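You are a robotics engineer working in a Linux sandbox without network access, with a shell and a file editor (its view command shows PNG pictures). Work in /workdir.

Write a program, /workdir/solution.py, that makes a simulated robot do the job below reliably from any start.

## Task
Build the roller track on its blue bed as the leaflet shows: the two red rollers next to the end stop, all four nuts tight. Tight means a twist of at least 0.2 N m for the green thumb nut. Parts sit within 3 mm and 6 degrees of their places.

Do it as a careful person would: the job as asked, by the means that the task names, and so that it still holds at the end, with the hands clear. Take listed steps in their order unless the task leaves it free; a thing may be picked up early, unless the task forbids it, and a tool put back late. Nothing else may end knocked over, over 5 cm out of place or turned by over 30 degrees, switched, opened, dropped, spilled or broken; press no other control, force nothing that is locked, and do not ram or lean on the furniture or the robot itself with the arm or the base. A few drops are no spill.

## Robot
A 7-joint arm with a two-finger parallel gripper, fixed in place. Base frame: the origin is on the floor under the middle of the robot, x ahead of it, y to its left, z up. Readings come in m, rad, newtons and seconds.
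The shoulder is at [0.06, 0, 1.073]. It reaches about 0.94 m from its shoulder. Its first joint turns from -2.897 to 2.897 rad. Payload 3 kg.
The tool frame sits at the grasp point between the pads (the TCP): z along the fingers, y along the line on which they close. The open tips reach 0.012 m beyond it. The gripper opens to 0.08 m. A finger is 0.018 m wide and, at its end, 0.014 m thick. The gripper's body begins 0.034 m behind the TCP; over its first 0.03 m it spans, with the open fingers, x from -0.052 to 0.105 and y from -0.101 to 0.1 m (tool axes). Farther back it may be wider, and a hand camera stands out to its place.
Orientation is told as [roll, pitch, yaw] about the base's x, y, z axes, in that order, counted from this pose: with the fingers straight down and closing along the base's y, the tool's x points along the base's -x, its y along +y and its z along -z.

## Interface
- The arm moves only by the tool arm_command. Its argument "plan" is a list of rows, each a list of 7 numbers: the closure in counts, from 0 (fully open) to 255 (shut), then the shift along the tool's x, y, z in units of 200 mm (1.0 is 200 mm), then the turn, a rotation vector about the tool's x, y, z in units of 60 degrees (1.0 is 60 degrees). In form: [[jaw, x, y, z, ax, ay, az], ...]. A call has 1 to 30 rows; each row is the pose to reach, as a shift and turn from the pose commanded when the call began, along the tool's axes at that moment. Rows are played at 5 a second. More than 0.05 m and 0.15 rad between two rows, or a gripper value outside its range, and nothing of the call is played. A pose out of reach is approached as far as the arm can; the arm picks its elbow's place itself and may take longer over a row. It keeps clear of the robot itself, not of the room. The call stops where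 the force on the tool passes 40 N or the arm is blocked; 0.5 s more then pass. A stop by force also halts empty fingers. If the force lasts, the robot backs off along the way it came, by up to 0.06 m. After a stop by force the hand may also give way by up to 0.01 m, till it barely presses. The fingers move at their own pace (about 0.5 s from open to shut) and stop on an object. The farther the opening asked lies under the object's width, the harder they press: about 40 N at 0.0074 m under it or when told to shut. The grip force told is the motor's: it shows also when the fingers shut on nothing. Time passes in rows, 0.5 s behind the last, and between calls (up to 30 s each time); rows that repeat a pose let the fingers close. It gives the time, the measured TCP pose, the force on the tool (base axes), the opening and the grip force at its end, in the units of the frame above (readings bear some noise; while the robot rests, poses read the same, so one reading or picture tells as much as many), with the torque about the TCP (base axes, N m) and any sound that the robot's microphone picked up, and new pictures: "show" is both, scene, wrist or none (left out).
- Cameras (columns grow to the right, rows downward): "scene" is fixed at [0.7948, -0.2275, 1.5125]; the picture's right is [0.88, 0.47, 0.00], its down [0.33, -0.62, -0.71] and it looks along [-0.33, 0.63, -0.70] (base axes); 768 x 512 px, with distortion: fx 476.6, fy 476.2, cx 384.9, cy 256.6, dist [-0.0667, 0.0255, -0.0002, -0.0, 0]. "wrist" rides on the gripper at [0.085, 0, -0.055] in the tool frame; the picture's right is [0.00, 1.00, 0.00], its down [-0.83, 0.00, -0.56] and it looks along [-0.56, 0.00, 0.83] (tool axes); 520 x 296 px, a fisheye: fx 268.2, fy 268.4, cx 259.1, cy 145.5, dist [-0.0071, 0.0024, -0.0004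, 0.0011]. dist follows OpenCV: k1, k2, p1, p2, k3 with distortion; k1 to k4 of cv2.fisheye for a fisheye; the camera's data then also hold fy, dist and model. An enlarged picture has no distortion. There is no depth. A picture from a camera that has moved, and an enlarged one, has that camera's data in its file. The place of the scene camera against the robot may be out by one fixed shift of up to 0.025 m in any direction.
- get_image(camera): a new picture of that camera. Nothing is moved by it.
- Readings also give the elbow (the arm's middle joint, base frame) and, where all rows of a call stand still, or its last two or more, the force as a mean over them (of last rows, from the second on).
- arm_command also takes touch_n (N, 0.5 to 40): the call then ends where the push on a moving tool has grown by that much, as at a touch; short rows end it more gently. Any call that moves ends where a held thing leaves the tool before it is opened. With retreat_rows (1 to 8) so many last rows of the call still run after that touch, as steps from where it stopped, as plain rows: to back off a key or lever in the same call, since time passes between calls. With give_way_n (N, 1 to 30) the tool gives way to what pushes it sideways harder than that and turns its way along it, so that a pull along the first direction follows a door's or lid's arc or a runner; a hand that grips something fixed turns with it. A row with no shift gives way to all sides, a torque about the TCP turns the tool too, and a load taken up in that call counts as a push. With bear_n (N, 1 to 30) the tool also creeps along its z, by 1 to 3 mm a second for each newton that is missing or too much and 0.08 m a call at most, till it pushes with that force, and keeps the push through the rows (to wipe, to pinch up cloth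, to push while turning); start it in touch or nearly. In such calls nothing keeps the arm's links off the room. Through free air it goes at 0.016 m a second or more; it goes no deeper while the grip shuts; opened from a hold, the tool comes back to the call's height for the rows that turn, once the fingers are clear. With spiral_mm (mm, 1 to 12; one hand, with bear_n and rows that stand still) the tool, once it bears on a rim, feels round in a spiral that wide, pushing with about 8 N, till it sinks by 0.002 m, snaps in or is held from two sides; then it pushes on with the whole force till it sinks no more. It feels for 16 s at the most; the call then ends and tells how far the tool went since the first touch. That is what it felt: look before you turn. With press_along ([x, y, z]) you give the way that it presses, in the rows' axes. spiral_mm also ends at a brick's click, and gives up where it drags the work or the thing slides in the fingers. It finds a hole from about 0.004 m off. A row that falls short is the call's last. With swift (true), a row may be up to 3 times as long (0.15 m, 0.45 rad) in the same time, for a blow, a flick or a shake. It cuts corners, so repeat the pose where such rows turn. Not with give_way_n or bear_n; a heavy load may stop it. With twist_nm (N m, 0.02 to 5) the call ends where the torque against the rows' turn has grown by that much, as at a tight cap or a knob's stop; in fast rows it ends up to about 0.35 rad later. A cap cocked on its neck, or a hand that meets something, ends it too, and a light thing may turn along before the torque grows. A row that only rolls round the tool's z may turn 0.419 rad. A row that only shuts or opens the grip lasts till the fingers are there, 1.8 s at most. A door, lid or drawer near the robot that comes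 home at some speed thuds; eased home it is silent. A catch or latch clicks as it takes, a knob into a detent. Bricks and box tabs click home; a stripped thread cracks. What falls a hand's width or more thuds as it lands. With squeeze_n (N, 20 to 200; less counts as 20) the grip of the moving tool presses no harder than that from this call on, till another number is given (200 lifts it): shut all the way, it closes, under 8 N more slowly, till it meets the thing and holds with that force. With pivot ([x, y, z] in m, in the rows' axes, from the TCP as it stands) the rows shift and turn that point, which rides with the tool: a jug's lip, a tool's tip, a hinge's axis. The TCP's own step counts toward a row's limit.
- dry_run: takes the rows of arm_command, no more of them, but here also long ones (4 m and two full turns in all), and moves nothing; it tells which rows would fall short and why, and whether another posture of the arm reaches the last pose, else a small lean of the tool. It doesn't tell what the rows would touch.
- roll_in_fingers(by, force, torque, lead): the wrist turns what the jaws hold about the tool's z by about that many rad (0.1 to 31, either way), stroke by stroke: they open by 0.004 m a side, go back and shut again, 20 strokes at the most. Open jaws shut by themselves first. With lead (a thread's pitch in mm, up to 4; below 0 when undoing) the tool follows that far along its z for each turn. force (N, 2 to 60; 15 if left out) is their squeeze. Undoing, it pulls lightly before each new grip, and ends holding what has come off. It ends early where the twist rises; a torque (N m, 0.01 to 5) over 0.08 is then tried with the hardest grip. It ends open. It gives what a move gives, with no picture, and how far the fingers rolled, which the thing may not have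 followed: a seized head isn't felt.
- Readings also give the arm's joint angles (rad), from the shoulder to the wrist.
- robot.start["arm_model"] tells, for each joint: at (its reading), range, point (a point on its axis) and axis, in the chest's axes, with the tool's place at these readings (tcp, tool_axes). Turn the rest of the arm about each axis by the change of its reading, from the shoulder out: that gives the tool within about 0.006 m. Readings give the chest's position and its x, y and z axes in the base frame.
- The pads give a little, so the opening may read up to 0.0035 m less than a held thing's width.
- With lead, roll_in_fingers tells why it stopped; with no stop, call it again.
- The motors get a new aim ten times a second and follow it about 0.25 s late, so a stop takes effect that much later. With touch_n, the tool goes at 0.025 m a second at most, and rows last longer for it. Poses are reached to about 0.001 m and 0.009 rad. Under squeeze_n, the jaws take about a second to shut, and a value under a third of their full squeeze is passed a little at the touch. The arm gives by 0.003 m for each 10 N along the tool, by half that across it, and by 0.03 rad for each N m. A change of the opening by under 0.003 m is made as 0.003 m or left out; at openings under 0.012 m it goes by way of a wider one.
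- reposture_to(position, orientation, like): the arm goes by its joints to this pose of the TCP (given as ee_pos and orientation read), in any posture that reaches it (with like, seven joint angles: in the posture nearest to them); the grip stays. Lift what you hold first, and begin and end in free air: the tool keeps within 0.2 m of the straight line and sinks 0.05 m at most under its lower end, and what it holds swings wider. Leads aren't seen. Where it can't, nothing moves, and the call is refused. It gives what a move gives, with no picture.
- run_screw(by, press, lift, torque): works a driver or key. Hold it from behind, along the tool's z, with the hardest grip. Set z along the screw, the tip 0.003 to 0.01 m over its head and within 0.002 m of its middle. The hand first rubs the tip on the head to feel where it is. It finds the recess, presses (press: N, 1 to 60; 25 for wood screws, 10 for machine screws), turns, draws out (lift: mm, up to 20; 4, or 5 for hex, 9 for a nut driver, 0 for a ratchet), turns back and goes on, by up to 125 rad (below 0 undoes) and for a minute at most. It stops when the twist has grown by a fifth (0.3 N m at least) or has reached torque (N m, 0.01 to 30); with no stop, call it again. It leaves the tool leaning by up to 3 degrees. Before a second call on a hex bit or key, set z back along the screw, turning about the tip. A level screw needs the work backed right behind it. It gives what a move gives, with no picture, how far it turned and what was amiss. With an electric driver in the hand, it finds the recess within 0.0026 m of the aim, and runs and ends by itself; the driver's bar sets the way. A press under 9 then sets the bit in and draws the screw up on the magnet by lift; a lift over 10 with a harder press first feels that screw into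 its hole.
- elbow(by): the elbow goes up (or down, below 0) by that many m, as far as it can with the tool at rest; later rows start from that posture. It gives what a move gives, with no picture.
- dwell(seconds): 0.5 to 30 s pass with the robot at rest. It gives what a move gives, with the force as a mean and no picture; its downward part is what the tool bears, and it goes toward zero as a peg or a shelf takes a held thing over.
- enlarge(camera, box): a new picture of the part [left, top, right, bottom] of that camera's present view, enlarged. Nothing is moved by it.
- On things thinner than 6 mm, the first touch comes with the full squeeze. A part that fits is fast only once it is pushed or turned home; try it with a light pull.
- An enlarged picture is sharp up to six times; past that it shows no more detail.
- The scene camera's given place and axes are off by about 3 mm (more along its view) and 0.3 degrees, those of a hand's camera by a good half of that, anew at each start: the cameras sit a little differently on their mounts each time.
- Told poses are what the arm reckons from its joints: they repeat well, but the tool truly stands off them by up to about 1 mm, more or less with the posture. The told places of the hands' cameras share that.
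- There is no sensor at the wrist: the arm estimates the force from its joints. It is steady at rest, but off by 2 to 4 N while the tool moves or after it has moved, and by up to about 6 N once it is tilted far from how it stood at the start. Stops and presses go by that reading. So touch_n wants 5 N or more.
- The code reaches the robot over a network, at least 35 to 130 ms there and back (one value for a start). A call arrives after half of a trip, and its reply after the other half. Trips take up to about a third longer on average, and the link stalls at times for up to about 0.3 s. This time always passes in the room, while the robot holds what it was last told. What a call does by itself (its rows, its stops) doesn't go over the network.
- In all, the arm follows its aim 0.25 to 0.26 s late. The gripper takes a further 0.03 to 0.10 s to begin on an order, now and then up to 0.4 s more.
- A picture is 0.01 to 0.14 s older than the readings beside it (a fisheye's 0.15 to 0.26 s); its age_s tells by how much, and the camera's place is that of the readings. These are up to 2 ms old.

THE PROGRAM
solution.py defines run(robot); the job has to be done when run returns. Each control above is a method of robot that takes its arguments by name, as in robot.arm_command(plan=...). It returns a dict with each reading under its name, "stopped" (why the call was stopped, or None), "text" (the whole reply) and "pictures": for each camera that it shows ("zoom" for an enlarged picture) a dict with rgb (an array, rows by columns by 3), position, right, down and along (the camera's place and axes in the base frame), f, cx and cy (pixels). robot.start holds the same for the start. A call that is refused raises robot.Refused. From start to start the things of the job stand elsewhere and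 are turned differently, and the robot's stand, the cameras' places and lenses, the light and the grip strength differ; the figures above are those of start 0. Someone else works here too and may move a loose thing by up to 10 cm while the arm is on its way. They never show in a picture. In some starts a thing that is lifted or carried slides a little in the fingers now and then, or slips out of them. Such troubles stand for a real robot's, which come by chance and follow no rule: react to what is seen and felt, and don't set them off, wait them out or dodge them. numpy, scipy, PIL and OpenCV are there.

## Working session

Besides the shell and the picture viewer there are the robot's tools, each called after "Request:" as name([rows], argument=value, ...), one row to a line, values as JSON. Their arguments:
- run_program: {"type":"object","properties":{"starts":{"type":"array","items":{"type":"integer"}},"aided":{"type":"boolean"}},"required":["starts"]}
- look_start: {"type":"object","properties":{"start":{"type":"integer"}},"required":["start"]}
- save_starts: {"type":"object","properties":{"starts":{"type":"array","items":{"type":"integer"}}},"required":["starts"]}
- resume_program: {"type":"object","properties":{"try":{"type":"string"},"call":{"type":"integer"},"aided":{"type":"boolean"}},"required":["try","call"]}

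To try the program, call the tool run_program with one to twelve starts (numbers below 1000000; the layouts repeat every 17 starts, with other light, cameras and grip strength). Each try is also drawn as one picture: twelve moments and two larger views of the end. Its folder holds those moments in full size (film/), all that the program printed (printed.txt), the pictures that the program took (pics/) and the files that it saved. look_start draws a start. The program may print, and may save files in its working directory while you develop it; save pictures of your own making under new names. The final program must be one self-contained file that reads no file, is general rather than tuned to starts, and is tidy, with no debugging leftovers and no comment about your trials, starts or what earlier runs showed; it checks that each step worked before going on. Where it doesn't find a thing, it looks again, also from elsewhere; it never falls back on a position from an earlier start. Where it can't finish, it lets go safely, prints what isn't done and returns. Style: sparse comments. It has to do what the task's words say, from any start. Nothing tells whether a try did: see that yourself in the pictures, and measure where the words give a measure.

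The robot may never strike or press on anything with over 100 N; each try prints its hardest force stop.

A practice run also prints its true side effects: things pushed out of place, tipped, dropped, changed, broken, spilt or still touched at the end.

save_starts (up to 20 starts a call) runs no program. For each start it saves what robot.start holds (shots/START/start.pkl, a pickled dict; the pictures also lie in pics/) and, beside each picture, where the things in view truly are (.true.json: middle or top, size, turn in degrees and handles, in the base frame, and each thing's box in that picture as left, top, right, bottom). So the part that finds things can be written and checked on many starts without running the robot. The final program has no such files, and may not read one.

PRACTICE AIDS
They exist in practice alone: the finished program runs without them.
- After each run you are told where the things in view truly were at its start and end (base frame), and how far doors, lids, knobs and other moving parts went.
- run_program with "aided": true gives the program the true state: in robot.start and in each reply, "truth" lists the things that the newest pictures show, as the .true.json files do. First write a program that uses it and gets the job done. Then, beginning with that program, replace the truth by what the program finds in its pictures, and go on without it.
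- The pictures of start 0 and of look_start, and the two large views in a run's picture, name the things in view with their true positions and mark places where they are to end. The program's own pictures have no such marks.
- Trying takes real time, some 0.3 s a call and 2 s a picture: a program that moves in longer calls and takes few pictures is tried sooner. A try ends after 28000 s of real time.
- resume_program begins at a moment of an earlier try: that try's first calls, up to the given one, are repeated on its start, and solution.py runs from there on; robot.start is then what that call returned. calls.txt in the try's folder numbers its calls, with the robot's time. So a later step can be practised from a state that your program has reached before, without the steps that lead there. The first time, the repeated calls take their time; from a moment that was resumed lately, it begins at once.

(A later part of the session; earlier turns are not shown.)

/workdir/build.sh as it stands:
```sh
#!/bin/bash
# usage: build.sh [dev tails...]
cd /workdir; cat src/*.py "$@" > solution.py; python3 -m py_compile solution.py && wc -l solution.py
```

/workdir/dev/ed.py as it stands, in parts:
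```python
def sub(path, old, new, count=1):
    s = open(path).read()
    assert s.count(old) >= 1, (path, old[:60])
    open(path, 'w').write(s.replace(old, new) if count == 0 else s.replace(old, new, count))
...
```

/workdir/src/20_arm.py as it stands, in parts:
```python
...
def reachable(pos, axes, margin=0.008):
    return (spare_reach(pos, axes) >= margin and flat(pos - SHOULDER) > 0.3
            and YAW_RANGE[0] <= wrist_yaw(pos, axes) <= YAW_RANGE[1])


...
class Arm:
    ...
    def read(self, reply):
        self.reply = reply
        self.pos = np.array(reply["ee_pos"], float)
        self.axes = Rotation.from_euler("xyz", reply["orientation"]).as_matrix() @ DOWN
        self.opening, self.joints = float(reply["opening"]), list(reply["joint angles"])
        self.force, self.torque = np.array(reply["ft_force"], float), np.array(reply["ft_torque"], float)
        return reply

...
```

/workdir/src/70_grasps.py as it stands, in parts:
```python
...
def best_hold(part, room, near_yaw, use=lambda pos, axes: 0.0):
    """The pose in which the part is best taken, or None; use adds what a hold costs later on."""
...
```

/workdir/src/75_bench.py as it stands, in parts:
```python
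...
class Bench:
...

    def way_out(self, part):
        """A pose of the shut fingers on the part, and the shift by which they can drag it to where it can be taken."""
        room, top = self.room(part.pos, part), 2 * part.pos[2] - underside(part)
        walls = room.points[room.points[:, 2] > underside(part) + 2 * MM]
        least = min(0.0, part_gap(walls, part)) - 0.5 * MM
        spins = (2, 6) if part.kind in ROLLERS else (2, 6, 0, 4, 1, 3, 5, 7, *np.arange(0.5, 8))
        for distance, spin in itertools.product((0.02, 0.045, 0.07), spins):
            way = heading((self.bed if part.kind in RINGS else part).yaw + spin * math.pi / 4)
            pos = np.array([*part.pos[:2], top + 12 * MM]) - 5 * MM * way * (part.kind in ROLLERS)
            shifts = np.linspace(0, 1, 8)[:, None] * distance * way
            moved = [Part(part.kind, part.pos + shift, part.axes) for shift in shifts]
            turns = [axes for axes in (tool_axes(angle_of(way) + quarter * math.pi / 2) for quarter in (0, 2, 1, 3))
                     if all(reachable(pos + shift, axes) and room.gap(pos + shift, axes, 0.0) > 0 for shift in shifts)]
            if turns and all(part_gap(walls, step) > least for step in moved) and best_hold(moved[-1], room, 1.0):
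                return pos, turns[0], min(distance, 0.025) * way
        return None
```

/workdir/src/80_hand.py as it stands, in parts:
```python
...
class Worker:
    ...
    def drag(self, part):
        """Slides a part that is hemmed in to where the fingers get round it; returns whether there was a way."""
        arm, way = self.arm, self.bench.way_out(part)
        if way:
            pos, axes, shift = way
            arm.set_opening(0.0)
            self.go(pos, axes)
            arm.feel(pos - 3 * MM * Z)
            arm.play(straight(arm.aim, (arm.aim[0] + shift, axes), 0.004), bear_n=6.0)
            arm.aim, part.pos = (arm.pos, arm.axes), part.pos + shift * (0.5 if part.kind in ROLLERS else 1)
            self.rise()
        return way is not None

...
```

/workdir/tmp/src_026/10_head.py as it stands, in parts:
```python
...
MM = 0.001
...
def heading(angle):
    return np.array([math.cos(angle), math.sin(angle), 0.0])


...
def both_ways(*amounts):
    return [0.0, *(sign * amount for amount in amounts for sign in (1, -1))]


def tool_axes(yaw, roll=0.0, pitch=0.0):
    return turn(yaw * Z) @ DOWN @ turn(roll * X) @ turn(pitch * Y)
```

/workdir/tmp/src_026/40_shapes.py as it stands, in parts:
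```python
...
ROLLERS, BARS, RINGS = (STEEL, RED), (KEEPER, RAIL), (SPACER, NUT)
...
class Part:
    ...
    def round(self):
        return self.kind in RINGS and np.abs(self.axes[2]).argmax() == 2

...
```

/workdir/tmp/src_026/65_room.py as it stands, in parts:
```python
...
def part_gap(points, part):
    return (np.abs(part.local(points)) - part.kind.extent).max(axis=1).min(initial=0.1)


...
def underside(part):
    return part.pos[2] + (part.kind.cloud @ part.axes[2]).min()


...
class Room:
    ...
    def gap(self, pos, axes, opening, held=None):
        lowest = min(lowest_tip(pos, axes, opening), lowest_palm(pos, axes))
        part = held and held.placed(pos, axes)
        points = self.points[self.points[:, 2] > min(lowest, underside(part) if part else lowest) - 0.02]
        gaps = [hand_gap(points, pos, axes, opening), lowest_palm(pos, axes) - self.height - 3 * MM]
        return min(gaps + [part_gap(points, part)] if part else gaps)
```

```bash
cd /workdir && cat > tmp/e1.py <<'E'
exec(open('/workdir/dev/ed.py').read())
s=open('src/75_bench.py').read()
s=s[:s.index('    def way_out(')]+'''    def way_out(self, part):
        """A pose of the shut fingers on the part, and the shift by which they can drag it to where it can be taken."""
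        room, top = self.room(part.pos, part), np.array([*part.pos[:2], 2 * part.pos[2] - underside(part)])
        walls = room.points[room.points[:, 2] > underside(part) + 2 * MM]
        least, yaw = min(0.0, part_gap(walls, part)) - 0.5 * MM, (self.bed if part.kind in RINGS else part).yaw
        spins = (2, 6) if part.kind in ROLLERS else (2, 6, 0, 4, 1, 3, 5, 7, *np.arange(0.5, 8))
        turns = [tool_axes(yaw + quarter * math.pi / 2, 0, pitch) for pitch in both_ways(0.4, 0.6) for quarter in (1, 3, 0, 2)]
        for distance, spin in itertools.product((0.02, 0.045, 0.07), spins):
            way = heading(yaw + spin * math.pi / 4)
            shifts = np.linspace(0, 1, 8)[:, None] * distance * way
            moved = [Part(part.kind, part.pos + shift, part.axes) for shift in shifts]
            if all(part_gap(walls, step) > least for step in moved) and best_hold(moved[-1], room, 1.0):
                for axes in turns:
                    tip = np.array([-9 * np.sign(round(axes[2, 0], 3)), 0, 12]) * MM
                    pos = top - axes @ tip - 5 * MM * way * (part.kind in ROLLERS)
                    if all(reachable(pos + shift, axes) and room.gap(pos + shift, axes, 0.0) > 0 for shift in shifts):
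                        return pos, axes, min(distance, 0.025) * way
        return None
'''
open('src/75_bench.py','w').write(s)
sub('src/80_hand.py', 'axes), 0.004), bear_n=6.0)', 'axes), 0.004), bear_n=6.0, press_along=(-axes[2]).tolist())')
E
python3 tmp/e1.py; (K=6 OMP_NUM_THREADS=1 timeout 400 python3 dev/cover.py nut 2 5 1 -122 -97 > tmp/o1.txt 2>&1;  K=12 python3 dev/cover.py nut 2 5 1 159 13 >> tmp/o1.txt; K=0 python3 dev/cover.py nut 0 5 1 40 -90 >> tmp/o1.txt;  K=9 python3 dev/cover.py nut 0 5 1 -100 -90 >> tmp/o1.txt ) & K=7 python3 dev/cover.py spacer 1 5 2 -68 -85; K=2 python3 dev/cover.py spacer 0 5 1 -68 -95;  K=2 python3 dev/cover.py spacer 1 5 1 160 -7; K=8 python3 dev/cover.py spacer 1 5 2 -125 -90; python3 dev/mock.py 7:hem; wait; cat tmp/o1.txt
```

```text
FAIL L7 spa up0 bed(-68 -85 45) r0.58 yaw2.34 turn- drag+ make+ turn- drag- make- no spacer can be taken 24s
FAIL L7 spa up0 bed(-68 -85 45) r0.58 yaw2.34 turn- drag+ make+ turn- drag- make- no spacer can be taken 24s
ok   L2 spa up2 bed(-68 -95 19) r0.53 yaw2.32 g0/6 make+ g0/4 9s
ok   L2 spa up0 bed(160 -7 15) r0.68 yaw2.32 turn- drag+ make+ turn- g10/8 make+ g45/9 turn+ g0/4 41s
ok   L8 spa up0 bed(-125 -90 8) r0.54 yaw2.38 turn- drag+ make+ turn- g30/12 make+ g45/12 turn+ g0/4 73s
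ok   L8 spa up0 bed(-125 -90 8) r0.54 yaw2.38 turn- drag+ make+ turn- g30/12 make+ g45/12 turn+ g0/4 73s
7 hem 19 calls272 reach11 ASIDE-gui drag=True/0s make_room=True/8s thu:L20g21.3 18s
ok   L6 thu up2- bed(-122 -97 9) r0.64 yaw2.29 turn- drag+ make+ g45/10 turn+ g30/9 turn+ g10/8 66s
ok   L12 thu up2- bed(159 13 15) r0.59 yaw2.25 turn- drag+ make+ turn- g0/6 make+ g45/11 turn+ g30/9 turn+ g10/8 97s
ok   L0 thu up2 bed(40 -90 8) r0.61 yaw2.47 g30/11 3s
ok   L9 thu up2 bed(-100 -90 8) r0.57 yaw2.31 drag+ make+ g45/15 17s
```

```bash
cd /workdir && ./build.sh dev/log.py dev/drops.py && rm -rf tmp/src_027 && cp -r src tmp/src_027 && cat dev/dropsum.py
```

```text
2064 solution.py
import sys, re, glob, collections
for f in sorted(glob.glob(f'/workdir/runs/{sys.argv[1]}_start*/log.txt')):
    s = f.split('start')[1][:3]; cur = None; seat = None; ev = []; first = True
    def flush():
        if ev:
            out = []
            for e in ev:
                if out and out[-1][0] == e: out[-1][1] += 1
                else: out.append([e, 1])
            print(s, ' | '.join(e + (f' x{n}' if n > 1 else '') for e, n in out)[:int(sys.argv[2]) if len(sys.argv) > 2 else 260])
        ev.clear()
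    for l in open(f):
        m = re.match(r'\[(\d+)\] (\w+) ?(.*)', l)
        if not m: continue
        c, w, r = m.groups()
        if w == 'fill':
            k = r.split(' real')[0]
            if k != seat: flush(); seat = k
        elif w == 'DROP': ev.append(f'{c} DROP ' + re.sub(r' from\(.*?\)', '', r).replace(' roller', '').replace(' bar', '').replace('guide ', '').replace('thumb ', ''))
        elif w == 'TROUBLE':
            t = re.sub(r'^the |there is | in the fingers| out of the fingers|steel |red |thumb |guide |end | bar', '', r)
            if not (ev and 'DROP' in ev[-1] and 'slipped' in t): ev.append((c + ' ' if not ev else '') + t)
        elif w in ('turn_up', 'drag', 'GIVEUP', 'CRASH'): ev.append(w)
    flush()
```

Request:
run_program(starts=[432,433,434,436,439,440,443,444], aided=true)

```text
start 432: the program ran to its end; ended at 1561 s after 653 calls; force stops 0; side effects: none; picture: runs/027_start432/film.png
truly, at the start (base frame, m): track bed middle [0.399, 0.538, 0.783], turned -44.0 degrees; steel roller middle [0.0, 0.63, 0.764], turned -145.0 degrees; steel roller middle [0.229, 0.791, 0.764], turned -145.0 degrees; steel roller middle [0.092, 0.695, 0.764], turned -145.0 degrees; steel roller middle [0.138, 0.727, 0.764], turned -145.0 degrees; red brake roller middle [0.046, 0.663, 0.764], turned -145.0 degrees; red brake roller middle [0.183, 0.759, 0.764], turned -145.0 degrees; keeper bar middle [0.206, 0.398, 0.753], turned -45.0 degrees; yellow guide rail middle [0.256, 0.447, 0.756], turned -45.0 degrees; keeper bar middle [0.231, 0.422, 0.753], turned -45.0 degrees; yellow guide rail middle [0.281, 0.472, 0.756], turned -45.0 degrees; short spacer middle [0.486, 0.265, 0.749], turned -107.0 degrees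; short spacer middle [0.688, 0.423, 0.749], turned 108.0 degrees; short spacer middle [0.474, 0.317, 0.749], turned 95.0 degrees; short spacer middle [0.629, 0.3, 0.749], turned -13.0 degrees; end stop middle [0.684, 0.224, 0.77], turned 177.0 degrees
truly, at the end (base frame, m): track bed middle [0.399, 0.538, 0.783], turned -44.0 degrees; steel roller middle [0.305, 0.63, 0.773], turned 136.0 degrees; steel roller middle [0.403, 0.534, 0.773], turned -44.0 degrees; steel roller middle [0.338, 0.598, 0.773], turned 136.0 degrees; steel roller middle [0.37, 0.566, 0.773], turned 136.0 degrees; red brake roller middle [0.437, 0.503, 0.773], turned 136.0 degrees; red brake roller middle [0.47, 0.47, 0.773], turned 136.0 degrees; keeper bar middle [0.434, 0.599, 0.781], turned -44.0 degrees; yellow guide rail middle [0.256, 0.447, 0.756], turned -45.0 degrees; keeper bar middle [0.309, 0.481, 0.743], turned -44.0 degrees; yellow guide rail middle [0.281, 0.472, 0.756], turned -45.0 degrees; short spacer middle [0.486, 0.265, 0.749], turned -107.0 degrees; short spacer middle [0.688, 0.423, 0.749], turned 108.0 degrees; short spacer middle [0.474, 0.317, 0.749], turned 95.0 degrees; short spacer middle [0.629, 0.3, 0.749], turned -13.0 degrees; end stop middle [0.512, 0.43, 0.778], turned 136.0 degrees
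giveup keeper bar
The track is built.

start 433: the program ran to its end; ended at 3607 s after 1594 calls; force stops 0; side effects: none; picture: runs/027_start433/film.png
truly, at the start (base frame, m): track bed middle [0.533, 0.407, 0.783], turned -46.0 degrees; steel roller middle [0.196, 0.495, 0.764], turned -126.0 degrees; steel roller middle [0.361, 0.721, 0.764], turned -126.0 degrees; steel roller middle [0.262, 0.585, 0.764], turned -126.0 degrees; steel roller middle [0.295, 0.63, 0.764], turned -126.0 degrees; red brake roller middle [0.229, 0.54, 0.764], turned -126.0 degrees; red brake roller middle [0.328, 0.675, 0.764], turned -126.0 degrees; keeper bar middle [0.392, 0.243, 0.753], turned -43.0 degrees; yellow guide rail middle [0.441, 0.294, 0.756], turned -43.0 degrees; keeper bar middle [0.417, 0.269, 0.753], turned -43.0 degrees; yellow guide rail middle [0.465, 0.321, 0.756], turned -43.0 degrees; short spacer middle [0.819, -0.027, 0.749], turned 70.0 degrees; short spacer middle [0.434, 0.151, 0.749], turned -139.0 degrees; short spacer middle [0.705, 0.393, 0.749], turned -51.0 degrees; short spacer middle [0.536, 0.085, 0.749], turned 51.0 degrees; end stop middle [0.632, 0.064, 0.77], turned -52.0 degrees
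truly, at the end (base frame, m): track bed middle [0.532, 0.407, 0.783], turned -46.0 degrees; steel roller middle [0.442, 0.503, 0.773], turned 134.0 degrees; steel roller middle [0.537, 0.403, 0.773], turned 134.0 degrees; steel roller middle [0.473, 0.47, 0.773], turned -46.0 degrees; steel roller middle [0.505, 0.436, 0.773], turned 134.0 degrees; red brake roller middle [0.569, 0.37, 0.773], turned 134.0 degrees; red brake roller middle [0.6, 0.336, 0.773], turned 134.0 degrees; keeper bar middle [0.57, 0.466, 0.781], turned -46.0 degrees; yellow guide rail middle [0.57, 0.465, 0.808], turned -46.0 degrees; keeper bar middle [0.471, 0.372, 0.781], turned -46.0 degrees; yellow guide rail middle [0.472, 0.372, 0.808], turned -46.0 degrees; short spacer middle [0.668, 0.364, 0.793], turned -24.0 degrees; short spacer middle [0.57, 0.269, 0.793], turned -116.0 degrees; short spacer middle [0.472, 0.569, 0.793], turned -8.0 degrees; short spacer middle [0.373, 0.475, 0.793], turned 83.0 degrees; end stop middle [0.641, 0.294, 0.778], turned -46.0 degrees
The track is built.

start 434: the program ran to its end; ended at 1609 s after 652 calls; force stops 0; side effects: none; picture: runs/027_start434/film.png
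truly, at the start (base frame, m): track bed middle [0.51, 0.467, 0.783], turned -42.0 degrees; steel roller middle [0.176, 0.549, 0.764], turned -127.0 degrees; steel roller middle [0.346, 0.772, 0.764], turned -127.0 degrees; steel roller middle [0.244, 0.638, 0.764], turned -127.0 degrees; steel roller middle [0.278, 0.683, 0.764], turned -127.0 degrees; red brake roller middle [0.21, 0.594, 0.764], turned -127.0 degrees; red brake roller middle [0.312, 0.727, 0.764], turned -127.0 degrees; keeper bar middle [0.331, 0.302, 0.753], turned -54.0 degrees; yellow guide rail middle [0.388, 0.342, 0.756], turned -54.0 degrees; keeper bar middle [0.359, 0.322, 0.753], turned -54.0 degrees; yellow guide rail middle [0.417, 0.363, 0.756], turned -54.0 degrees; short spacer middle [0.735, 0.289, 0.749], turned -124.0 degrees; short spacer middle [0.826, 0.125, 0.749], turned -79.0 degrees; short spacer middle [0.757, 0.343, 0.749], turned -44.0 degrees; short spacer middle [0.512, 0.197, 0.749], turned 117.0 degrees; end stop middle [0.571, 0.123, 0.77], turned -130.0 degrees
truly, at the end (base frame, m): track bed middle [0.509, 0.467, 0.783], turned -42.0 degrees; steel roller middle [0.412, 0.557, 0.773], turned 138.0 degrees; steel roller middle [0.514, 0.464, 0.773], turned 138.0 degrees; steel roller middle [0.447, 0.525, 0.773], turned 138.0 degrees; steel roller middle [0.481, 0.495, 0.773], turned 138.0 degrees; red brake roller middle [0.549, 0.432, 0.773], turned 137.0 degrees; red brake roller middle [0.582, 0.401, 0.773], turned -42.0 degrees; keeper bar middle [0.463, 0.445, 0.79], turned -45.0 degrees; yellow guide rail middle [0.388, 0.342, 0.756], turned -54.0 degrees; keeper bar middle [0.543, 0.53, 0.781], turned -43.0 degrees; yellow guide rail middle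 [0.417, 0.363, 0.756], turned -54.0 degrees; short spacer middle [0.735, 0.289, 0.749], turned -124.0 degrees; short spacer middle [0.826, 0.125, 0.749], turned -79.0 degrees; short spacer middle [0.757, 0.343, 0.749], turned -44.0 degrees; short spacer middle [0.512, 0.197, 0.749], turned 117.0 degrees; end stop middle [0.624, 0.361, 0.778], turned -43.0 degrees
giveup keeper bar
The track is built.

start 436: the program ran to its end; ended at 1410 s after 601 calls; force stops 0; side effects: none; picture: runs/027_start436/film.png
truly, at the start (base frame, m): track bed middle [0.545, 0.508, 0.783], turned -38.0 degrees; steel roller middle [0.158, 0.548, 0.764], turned -134.0 degrees; steel roller middle [0.351, 0.75, 0.764], turned -134.0 degrees; steel roller middle [0.235, 0.629, 0.764], turned -134.0 degrees; steel roller middle [0.274, 0.669, 0.764], turned -134.0 degrees; red brake roller middle [0.196, 0.588, 0.764], turned -134.0 degrees; red brake roller middle [0.312, 0.71, 0.764], turned -134.0 degrees; keeper bar middle [0.433, 0.277, 0.753], turned -43.0 degrees; yellow guide rail middle [0.481, 0.328, 0.756], turned -43.0 degrees; keeper bar middle [0.457, 0.303, 0.753], turned -43.0 degrees; yellow guide rail middle [0.506, 0.354, 0.756], turned -43.0 degrees; short spacer middle [0.648, 0.085, 0.749], turned -97.0 degrees; short spacer middle [0.843, 0.188, 0.749], turned -101.0 degrees; short spacer middle [0.622, 0.287, 0.749], turned -51.0 degrees; short spacer middle [0.862, 0.296, 0.749], turned 105.0 degrees; end stop middle [0.76, 0.046, 0.77], turned 162.0 degrees
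truly, at the end (base frame, m): track bed middle [0.545, 0.508, 0.783], turned -38.0 degrees; steel roller middle [0.441, 0.589, 0.773], turned 142.0 degrees; steel roller middle [0.55, 0.505, 0.773], turned 142.0 degrees; steel roller middle [0.477, 0.562, 0.773], turned 142.0 degrees; steel roller middle [0.514, 0.534, 0.773], turned 142.0 degrees; red brake roller middle [0.587, 0.477, 0.773], turned 142.0 degrees; red brake roller middle [0.623, 0.448, 0.773], turned 142.0 degrees; keeper bar middle [0.575, 0.572, 0.781], turned -38.0 degrees; yellow guide rail middle [0.481, 0.328, 0.756], turned -43.0 degrees; keeper bar middle [0.487, 0.42, 0.743], turned -39.0 degrees; yellow guide rail middle [0.506, 0.354, 0.756], turned -43.0 degrees; short spacer middle [0.648, 0.085, 0.749], turned -97.0 degrees; short spacer middle [0.843, 0.188, 0.749], turned -101.0 degrees; short spacer middle [0.622, 0.287, 0.749], turned -51.0 degrees; short spacer middle [0.862, 0.296, 0.749], turned 105.0 degrees; end stop middle [0.669, 0.412, 0.778], turned 142.0 degrees
giveup keeper bar
The track is built.

start 439: the program ran to its end; ended at 4005 s after 1571 calls; force stops 0; side effects: none; picture: runs/027_start439/film.png
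truly, at the start (base frame, m): track bed middle [0.523, 0.413, 0.783], turned -47.0 degrees; steel roller middle [0.153, 0.505, 0.764], turned -132.0 degrees; steel roller middle [0.341, 0.712, 0.764], turned -132.0 degrees; steel roller middle [0.229, 0.588, 0.764], turned -132.0 degrees; steel roller middle [0.266, 0.629, 0.764], turned -132.0 degrees; red brake roller middle [0.191, 0.546, 0.764], turned -132.0 degrees; red brake roller middle [0.304, 0.671, 0.764], turned -132.0 degrees; keeper bar middle [0.356, 0.256, 0.753], turned -41.0 degrees; yellow guide rail middle [0.402, 0.309, 0.756], turned -41.0 degrees; keeper bar middle [0.379, 0.282, 0.753], turned -41.0 degrees; yellow guide rail middle [0.426, 0.336, 0.756], turned -41.0 degrees; short spacer middle [0.753, 0.23, 0.749], turned -8.0 degrees; short spacer middle [0.874, 0.217, 0.749], turned 106.0 degrees; short spacer middle [0.609, 0.115, 0.749], turned -70.0 degrees; short spacer middle [0.807, 0.082, 0.749], turned -36.0 degrees; end stop middle [0.702, 0.008, 0.77], turned -75.0 degrees
truly, at the end (base frame, m): track bed middle [0.523, 0.411, 0.783], turned -47.0 degrees; steel roller middle [0.434, 0.508, 0.773], turned 133.0 degrees; steel roller middle [0.542, 0.56, 0.754], turned 57.0 degrees; steel roller middle [0.465, 0.474, 0.773], turned 133.0 degrees; steel roller middle [0.496, 0.441, 0.773], turned 133.0 degrees; red brake roller middle [0.558, 0.373, 0.773], turned 133.0 degrees; red brake roller middle [0.59, 0.34, 0.773], turned 133.0 degrees; keeper bar middle [0.561, 0.471, 0.781], turned -47.0 degrees; yellow guide rail middle [0.561, 0.47, 0.808], turned -47.0 degrees; keeper bar middle [0.462, 0.377, 0.781], turned -47.0 degrees; yellow guide rail middle [0.462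, 0.377, 0.808], turned -47.0 degrees; short spacer middle [0.465, 0.574, 0.793], turned 8.0 degrees; short spacer middle [0.559, 0.273, 0.793], turned 59.0 degrees; short spacer middle [0.365, 0.481, 0.793], turned -32.0 degrees; short spacer middle [0.658, 0.366, 0.793], turned 36.0 degrees; end stop middle [0.629, 0.297, 0.778], turned -48.0 degrees
giveup steel roller
giveup thumb nut
The track is built.

start 440: the program ran to its end; ended at 3813 s after 1573 calls; force stops 0; side effects: none; picture: runs/027_start440/film.png
truly, at the start (base frame, m): track bed middle [0.456, 0.431, 0.783], turned -39.0 degrees; steel roller middle [0.148, 0.595, 0.764], turned -135.0 degrees; steel roller middle [0.346, 0.794, 0.764], turned -135.0 degrees; steel roller middle [0.227, 0.675, 0.764], turned -135.0 degrees; steel roller middle [0.267, 0.715, 0.764], turned -135.0 degrees; red brake roller middle [0.188, 0.635, 0.764], turned -135.0 degrees; red brake roller middle [0.306, 0.754, 0.764], turned -135.0 degrees; keeper bar middle [0.327, 0.239, 0.753], turned -47.0 degrees; yellow guide rail middle [0.377, 0.287, 0.756], turned -47.0 degrees; keeper bar middle [0.352, 0.263, 0.753], turned -47.0 degrees; yellow guide rail middle [0.404, 0.312, 0.756], turned -47.0 degrees; short spacer middle [0.765, 0.223, 0.749], turned -38.0 degrees; short spacer middle [0.675, 0.186, 0.749], turned -115.0 degrees; short spacer middle [0.634, 0.303, 0.749], turned -110.0 degrees; short spacer middle [0.45, 0.101, 0.749], turned -64.0 degrees; end stop middle [0.7, 0.051, 0.77], turned -8.0 degrees
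truly, at the end (base frame, m): track bed middle [0.456, 0.431, 0.783], turned -39.0 degrees; steel roller middle [0.354, 0.514, 0.773], turned 141.0 degrees; steel roller middle [0.462, 0.427, 0.773], turned 142.0 degrees; steel roller middle [0.39, 0.485, 0.773], turned 141.0 degrees; steel roller middle [0.426, 0.456, 0.773], turned 141.0 degrees; red brake roller middle [0.498, 0.399, 0.773], turned 141.0 degrees; red brake roller middle [0.533, 0.369, 0.773], turned 141.0 degrees; keeper bar middle [0.486, 0.495, 0.781], turned -39.0 degrees; yellow guide rail middle [0.487, 0.494, 0.808], turned -39.0 degrees; keeper bar middle [0.401, 0.387, 0.781], turned -39.0 degrees; yellow guide rail middle [0.401, 0.388, 0.808], turned -39.0 degrees; short spacer middle [0.597, 0.406, 0.793], turned -21.0 degrees; short spacer middle [0.29, 0.477, 0.793], turned -65.0 degrees; short spacer middle [0.512, 0.299, 0.793], turned -71.0 degrees; short spacer middle [0.375, 0.582, 0.793], turned 177.0 degrees; end stop middle [0.579, 0.333, 0.778], turned -39.0 degrees
truly, parts that move: blue box inner wall turns from 90 (shut) to 0 (open) degrees: -0 at the start, -0 to -0 on the way, -0 at the end; blue box right front ear turns from 90 (shut) to 0 (open) degrees: -0 at the start, -0 to -0 on the way, -0 at the end; blue box wall top turns from 90 (shut) to 0 (open) degrees: -0 at the start, -0 to -0 on the way, -0 at the end; blue box front wall turns from 90 (shut) to 0 (open) degrees: -0 at the start, -0 to -0 on the way, -0 at the end
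The track is built.

start 443: the program ran to its end; ended at 2763 s after 1229 calls; force stops 0; side effects: none; picture: runs/027_start443/film.png
truly, at the start (base frame, m): track bed middle [0.481, 0.545, 0.783], turned -42.0 degrees; steel roller middle [0.117, 0.6, 0.764], turned -134.0 degrees; steel roller middle [0.311, 0.802, 0.764], turned -134.0 degrees; steel roller middle [0.195, 0.681, 0.764], turned -134.0 degrees; steel roller middle [0.234, 0.721, 0.764], turned -134.0 degrees; red brake roller middle [0.156, 0.64, 0.764], turned -134.0 degrees; red brake roller middle [0.273, 0.761, 0.764], turned -134.0 degrees; keeper bar middle [0.319, 0.399, 0.753], turned -44.0 degrees; yellow guide rail middle [0.367, 0.45, 0.756], turned -44.0 degrees; keeper bar middle [0.343, 0.424, 0.753], turned -44.0 degrees; yellow guide rail middle [0.392, 0.476, 0.756], turned -44.0 degrees; short spacer middle [0.675, 0.191, 0.749], turned 76.0 degrees; short spacer middle [0.76, 0.371, 0.749], turned 67.0 degrees; short spacer middle [0.628, 0.291, 0.749], turned 110.0 degrees; short spacer middle [0.779, 0.114, 0.749], turned -143.0 degrees; end stop middle [0.544, 0.181, 0.77], turned -6.0 degrees
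truly, at the end (base frame, m): track bed middle [0.481, 0.545, 0.783], turned -43.0 degrees; steel roller middle [0.384, 0.634, 0.773], turned 137.0 degrees; steel roller middle [0.486, 0.541, 0.773], turned 137.0 degrees; steel roller middle [0.418, 0.603, 0.773], turned 138.0 degrees; steel roller middle [0.451, 0.572, 0.773], turned 137.0 degrees; red brake roller middle [0.519, 0.51, 0.773], turned 137.0 degrees; red brake roller middle [0.553, 0.479, 0.773], turned 137.0 degrees; keeper bar middle [0.515, 0.607, 0.781], turned -42.0 degrees; yellow guide rail middle [0.514, 0.606, 0.808], turned -43.0 degrees; keeper bar middle [0.422, 0.506, 0.781], turned -43.0 degrees; yellow guide rail middle [0.422, 0.506, 0.808], turned -43.0 degrees; short spacer middle [0.409, 0.703, 0.793], turned 122.0 degrees; short spacer middle [0.619, 0.51, 0.793], turned 55.0 degrees; short spacer middle [0.318, 0.603, 0.793], turned -168.0 degrees; short spacer middle [0.527, 0.41, 0.793], turned -110.0 degrees; end stop middle [0.596, 0.438, 0.778], turned -42.0 degrees
The track is built.

start 444: the program ran to its end; ended at 1809 s after 655 calls; force stops 0; side effects: none; picture: runs/027_start444/film.png
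truly, at the start (base frame, m): track bed middle [0.589, 0.363, 0.783], turned -43.0 degrees; steel roller middle [0.282, 0.496, 0.764], turned -137.0 degrees; steel roller middle [0.486, 0.688, 0.764], turned -137.0 degrees; steel roller middle [0.364, 0.573, 0.764], turned -137.0 degrees; steel roller middle [0.404, 0.611, 0.764], turned -137.0 degrees; red brake roller middle [0.323, 0.534, 0.764], turned -137.0 degrees; red brake roller middle [0.445, 0.65, 0.764], turned -137.0 degrees; keeper bar middle [0.416, 0.218, 0.753], turned -49.0 degrees; yellow guide rail middle [0.469, 0.263, 0.756], turned -49.0 degrees; keeper bar middle [0.442, 0.24, 0.753], turned -49.0 degrees; yellow guide rail middle [0.496, 0.287, 0.756], turned -49.0 degrees; short spacer middle [0.902, -0.06, 0.749], turned 100.0 degrees; short spacer middle [0.749, -0.128, 0.749], turned -70.0 degrees; short spacer middle [0.648, -0.022, 0.749], turned -135.0 degrees; short spacer middle [0.837, 0.2, 0.749], turned 114.0 degrees; end stop middle [0.779, -0.051, 0.77], turned -67.0 degrees
truly, at the end (base frame, m): track bed middle [0.589, 0.363, 0.783], turned -43.0 degrees; steel roller middle [0.494, 0.454, 0.773], turned 137.0 degrees; steel roller middle [0.593, 0.359, 0.773], turned 137.0 degrees; steel roller middle [0.526, 0.421, 0.773], turned -43.0 degrees; steel roller middle [0.56, 0.39, 0.773], turned 137.0 degrees; red brake roller middle [0.627, 0.327, 0.773], turned 136.0 degrees; red brake roller middle [0.711, 0.453, 0.754], turned -136.0 degrees; keeper bar middle [0.519, 0.309, 0.743], turned -44.0 degrees; yellow guide rail middle [0.469, 0.263, 0.756], turned -49.0 degrees; keeper bar middle [0.625, 0.423, 0.781], turned -43.0 degrees; yellow guide rail middle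 [0.496, 0.287, 0.756], turned -49.0 degrees; short spacer middle [0.902, -0.06, 0.749], turned 100.0 degrees; short spacer middle [0.749, -0.128, 0.749], turned -70.0 degrees; short spacer middle [0.648, -0.022, 0.749], turned -135.0 degrees; short spacer middle [0.837, 0.2, 0.749], turned 114.0 degrees; end stop middle [0.702, 0.255, 0.778], turned -44.0 degrees
giveup red roller
giveup keeper bar
The track is built.
```

```bash
cd /workdir; ls; wc -l src/*; python3 dev/dropsum.py 027 | head -150
```

```text
__pycache__
build.sh
dev
pics
runs
shots
solution.py
src
start0
tmp
   66 src/10_head.py
  160 src/20_arm.py
   54 src/30_view.py
  250 src/40_shapes.py
  132 src/50_fit.py
  132 src/55_chart.py
   46 src/60_eye.py
   72 src/65_room.py
  149 src/70_grasps.py
  257 src/75_bench.py
  291 src/80_hand.py
  328 src/85_job.py
 1937 total
432 123 DROP steel d75 at(-302 -45 117) ->
432 190 DROP steel d303 at(-41 27 118) -> steel (-91 35 50)92
432 342 DROP keeper d197 at(-1 -68 111) -> keeper(-9 -103 2)0 | drag | no keeper can be taken | drag | no keeper can be taken | drag | no keeper can be taken | drag | no keeper can be taken | GIVEUP
432 508 part slipped | turn_up x3
433 95 DROP steel d54 at(-300 -72 97) ->
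433 186 DROP steel d230 at(-160 75 117) -> steel (-199 85 14)90
433 362 DROP spacer d278 at(-41 -136 113) -> short (-8 -150 31)0
433 485 DROP spacer d318 at(308 30 115) -> short (355 21 6)90 | turn_up x2
433 596 DROP rail d235 at(9 30 112) -> yellow(17 -6 52)0
433 671 DROP rail d74 at(-18 -111 56) ->
433 883 DROP nut d232 at(234 73 115) -> green (267 46 11)40 | fingers could not take the nut
433 1109 DROP nut d79 at(264 44 113) -> green (264 45 6)0
433 1395 DROP end stop d277 at(188 -13 152) -> end st(250 -37 11)90 | turn_up x3 | fingers could not take the stop | turn_up
434 70 DROP steel d53 at(-284 -165 99) -> steel (-310 114 24)90(-297 -27 13)0
434 136 DROP steel d245 at(-117 -5 118) -> steel (-310 114 24)90 steel (-171 -6 26)77(-298 -26 13)0
434 284 DROP red d306 at(-60 57 118) -> red br(-99 60 55)81
434 356 DROP keeper d298 at(-1 -9 111) -> keeper(-3 -48 50)0
434 turn_up | drag | no keeper can be taken | drag | no keeper can be taken | drag | no keeper can be taken | drag | no keeper can be taken | drag | no keeper can be taken | GIVEUP
434 599 DROP end stop d66 at(295 -213 134) -> keeper(-2 -48 51)0 end st(300 -214 31)0
436 70 DROP steel d64 at(-313 -206 110) ->
436 137 DROP steel d29 at(-303 -95 72) ->
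436 204 DROP steel d60 at(-296 -39 104) ->
436 320 DROP red d31 at(-289 17 76) ->
436 422 DROP keeper d215 at(6 -76 113) -> keeper(24 -105 4)0 | drag | no keeper can be taken | drag | no keeper can be taken | drag | no keeper can be taken | drag | no keeper can be taken | GIVEUP
439 123 DROP steel d59 at(-316 -39 105) ->
439 194 DROP steel d314 at(-70 40 118) -> steel (-78 116 16)90 | drag | no roller can be taken | drag | no roller can be taken | drag | no roller can be taken | drag | no roller can be taken | GIVEUP
439 378 DROP red d74 at(-320 16 119) ->
439 446 fingers could not take the keeper
439 519 part slipped
439 588 DROP spacer d285 at(233 73 114) -> short (249 44 11)0
439 649 DROP spacer d309 at(78 109 114) -> short (115 104 10)0
439 715 DROP spacer d332 at(209 -101 114) -> short (242 -117 7)90 | turn_up
439 turn_up x2
439 857 DROP rail d215 at(4 -1 112) -> yellow(4 -40 55)0
439 924 roller is not where it was seen
439 987 DROP nut d72 at(241 -88 104) ->
439 1350 DROP nut d227 at(174 82 115) -> | nut is not where it was seen x2 | turn_up | drag | no nut can be taken | turn_up | drag | no nut can be taken | GIVEUP
439 1512 DROP end stop d75 at(435 -144 144) -> end st(438 -149 32)0
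440 146 DROP steel d69 at(-277 211 114) ->
440 211 DROP red d55 at(-321 -8 99) ->
440 304 DROP keeper d27 at(35 -231 62) ->
440 400 DROP keeper d279 at(0 -69 53) -> keeper(-1 -69 42)0
440 483 DROP spacer d268 at(62 -144 112) -> short (161 -110 9)0
440 548 DROP spacer d288 at(79 117 113) -> short (114 112 9)0
440 612 DROP spacer d218 at(229 51 118) -> short (226 89 10)0
440 676 DROP spacer d317 at(142 68 114) -> short (171 67 18)0 | drag | turn_up | no spacer can be taken
440 833 DROP nut d78 at(243 -169 108) -> green (244 -171 8)0
440 972 DROP nut d76 at(312 -210 109) -> green (312 -211 8)0 | fingers could not take the nut
440 1238 DROP nut d303 at(140 59 115) -> | nut is not where it was seen | drag | no nut can be taken | turn_up x3
440 1518 DROP end stop d232 at(308 -52 153) -> end st(338 -69 31)0
443 181 DROP red d31 at(-288 -148 77) ->
443 276 DROP keeper d282 at(-4 8 112) -> keeper(-5 -27 50)0
443 441 DROP spacer d32 at(527 -120 62) -> short (529 -120 8)0
443 579 DROP nut d282 at(215 21 115) -> green (226 -14 7)0
443 732 DROP nut d262 at(226 16 114) ->
443 turn_up | 913 DROP nut d281 at(168 -80 114) ->
443 turn_up x2
444 96 DROP steel d303 at(-69 -0 118) -> steel (-282 166 26)90 steel (-64 3 43)96
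444 243 DROP red d344 at(-14 65 116) -> red br(44 150 15)90 | drag | no roller can be taken | drag | no roller can be taken | drag | no roller can be taken | drag | no roller can be taken | GIVEUP
444 407 DROP keeper d221 at(2 -70 113) -> keeper(4 -87 4)180
444 drag | no keeper can be taken | drag | no keeper can be taken | drag | no keeper can be taken | drag | no keeper can be taken | drag | no keeper can be taken | GIVEUP
```

```bash
cd /workdir; cat dev/drops.py
```

```text
# ---- dev: injected drops
import random
ODDS = {STEEL: .3, RED: .35, KEEPER: .6, RAIL: .6, SPACER: .5, NUT: .55, STOP: .6}
MOST_SETBACKS = 100
DROP = dict(left=None, worker=None, seen=set(), fails=0, seat=None, rng=None, armed=False)
_grip0, _fill0, _ask0 = Worker.grip, Builder.fill, Arm.ask
def _grip1(self, part, pos, axes):
    DROP['worker'], DROP['left'] = self, None
    if DROP['armed'] and part.kind is DROP['seat'].kind:
        DROP['armed'] = False
        if DROP['rng'].random() < ODDS[part.kind]: DROP['left'] = DROP['rng'].uniform(*((.025, .085) if DROP['rng'].random() < .3 else (.18, .36))); DROP['from'] = part.pos; DROP['dist'] = DROP['left']
    return _grip0(self, part, pos, axes)
def _fill1(self, seat):
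    if DROP['rng'] is None: DROP['rng'] = random.Random(int(abs(self.bench.bed.pos[0]) * 1e7))
    if DROP['seat'] is not seat: DROP.update(seat=seat, fails=0, armed=True)
    else:
        DROP['fails'] += 1
        if DROP['fails'] > 4:
            say('GIVEUP', seat.kind.name); print('giveup', seat.kind.name)
            self.bench.built += [s for s in self.bench.open_seats() if s is seat or (seat.kind in (KEEPER, SPACER, RAIL) and s.kind is not STOP)]
            return
    return _fill0(self, seat)
def _ask1(self, name, **arguments):
    w = DROP['worker']
    if name == 'arm_command' and w and w.held and DROP['left'] is not None and 'bear_n' not in arguments:
        plan = np.array(arguments['plan']); run_ = np.cumsum(np.linalg.norm(np.diff(np.vstack([np.zeros(3), plan[:, 1:4]]), axis=0), axis=1)) * .2
        if run_[-1] > DROP['left']:
            i = int((run_ > DROP['left']).argmax()); DROP['left'] = None
            plan[i:, 0] = 255 * (1 - (jaw_width(w.held) + 4 * MM) / .08); arguments['plan'] = plan[:i + 4].tolist()
            _ask0(self, name, **arguments)
            _ask0(self, name, plan=[[plan[-1, 0], 0, 0, 0, 0, 0, 0]] * 4)
            r = dict(_ask0(self, name, plan=[[255, 0, 0, 0, 0, 0, 0]] * 2), stopped='the held thing left the tool')
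            _ask0(self, 'get_image', camera='scene')
            kind = w.held.kind; word = {'red roller': 'red brake'}.get(kind.name, kind.name); known = w.bench.things()
            new = [t for t in TRUTH[0] if 'centre' in t and 'bed' not in t['name'] and all(np.linalg.norm(np.array(t['centre']) - k.pos) > .006 for k in known)]
            loc = lambda p: fm(w.bench.bed.local(np.array(p)) * 1e3, 0)
            say('DROP', kind.name, f"d{DROP['dist'] * 1e3:.0f} from{loc(DROP['from'])} at{loc(r['ee_pos'])} ->", *[t['name'][:6] + loc(t['centre']) + f"{t.get('tilt', '')}" for t in new if 'roller' in t['name'] or any(k in t['name'] for k in ('keeper', 'rail', 'spacer', 'nut', 'stop'))])
            return r
        DROP['left'] -= run_[-1]
    return _ask0(self, name, **arguments)
Worker.grip, Builder.fill, Arm.ask = _grip1, _fill1, _ask1
import builtins
def print(*a, **k):
    if 'file' in k or not str(a[0]).startswith('Setback'): builtins.print(*a, **k)
```

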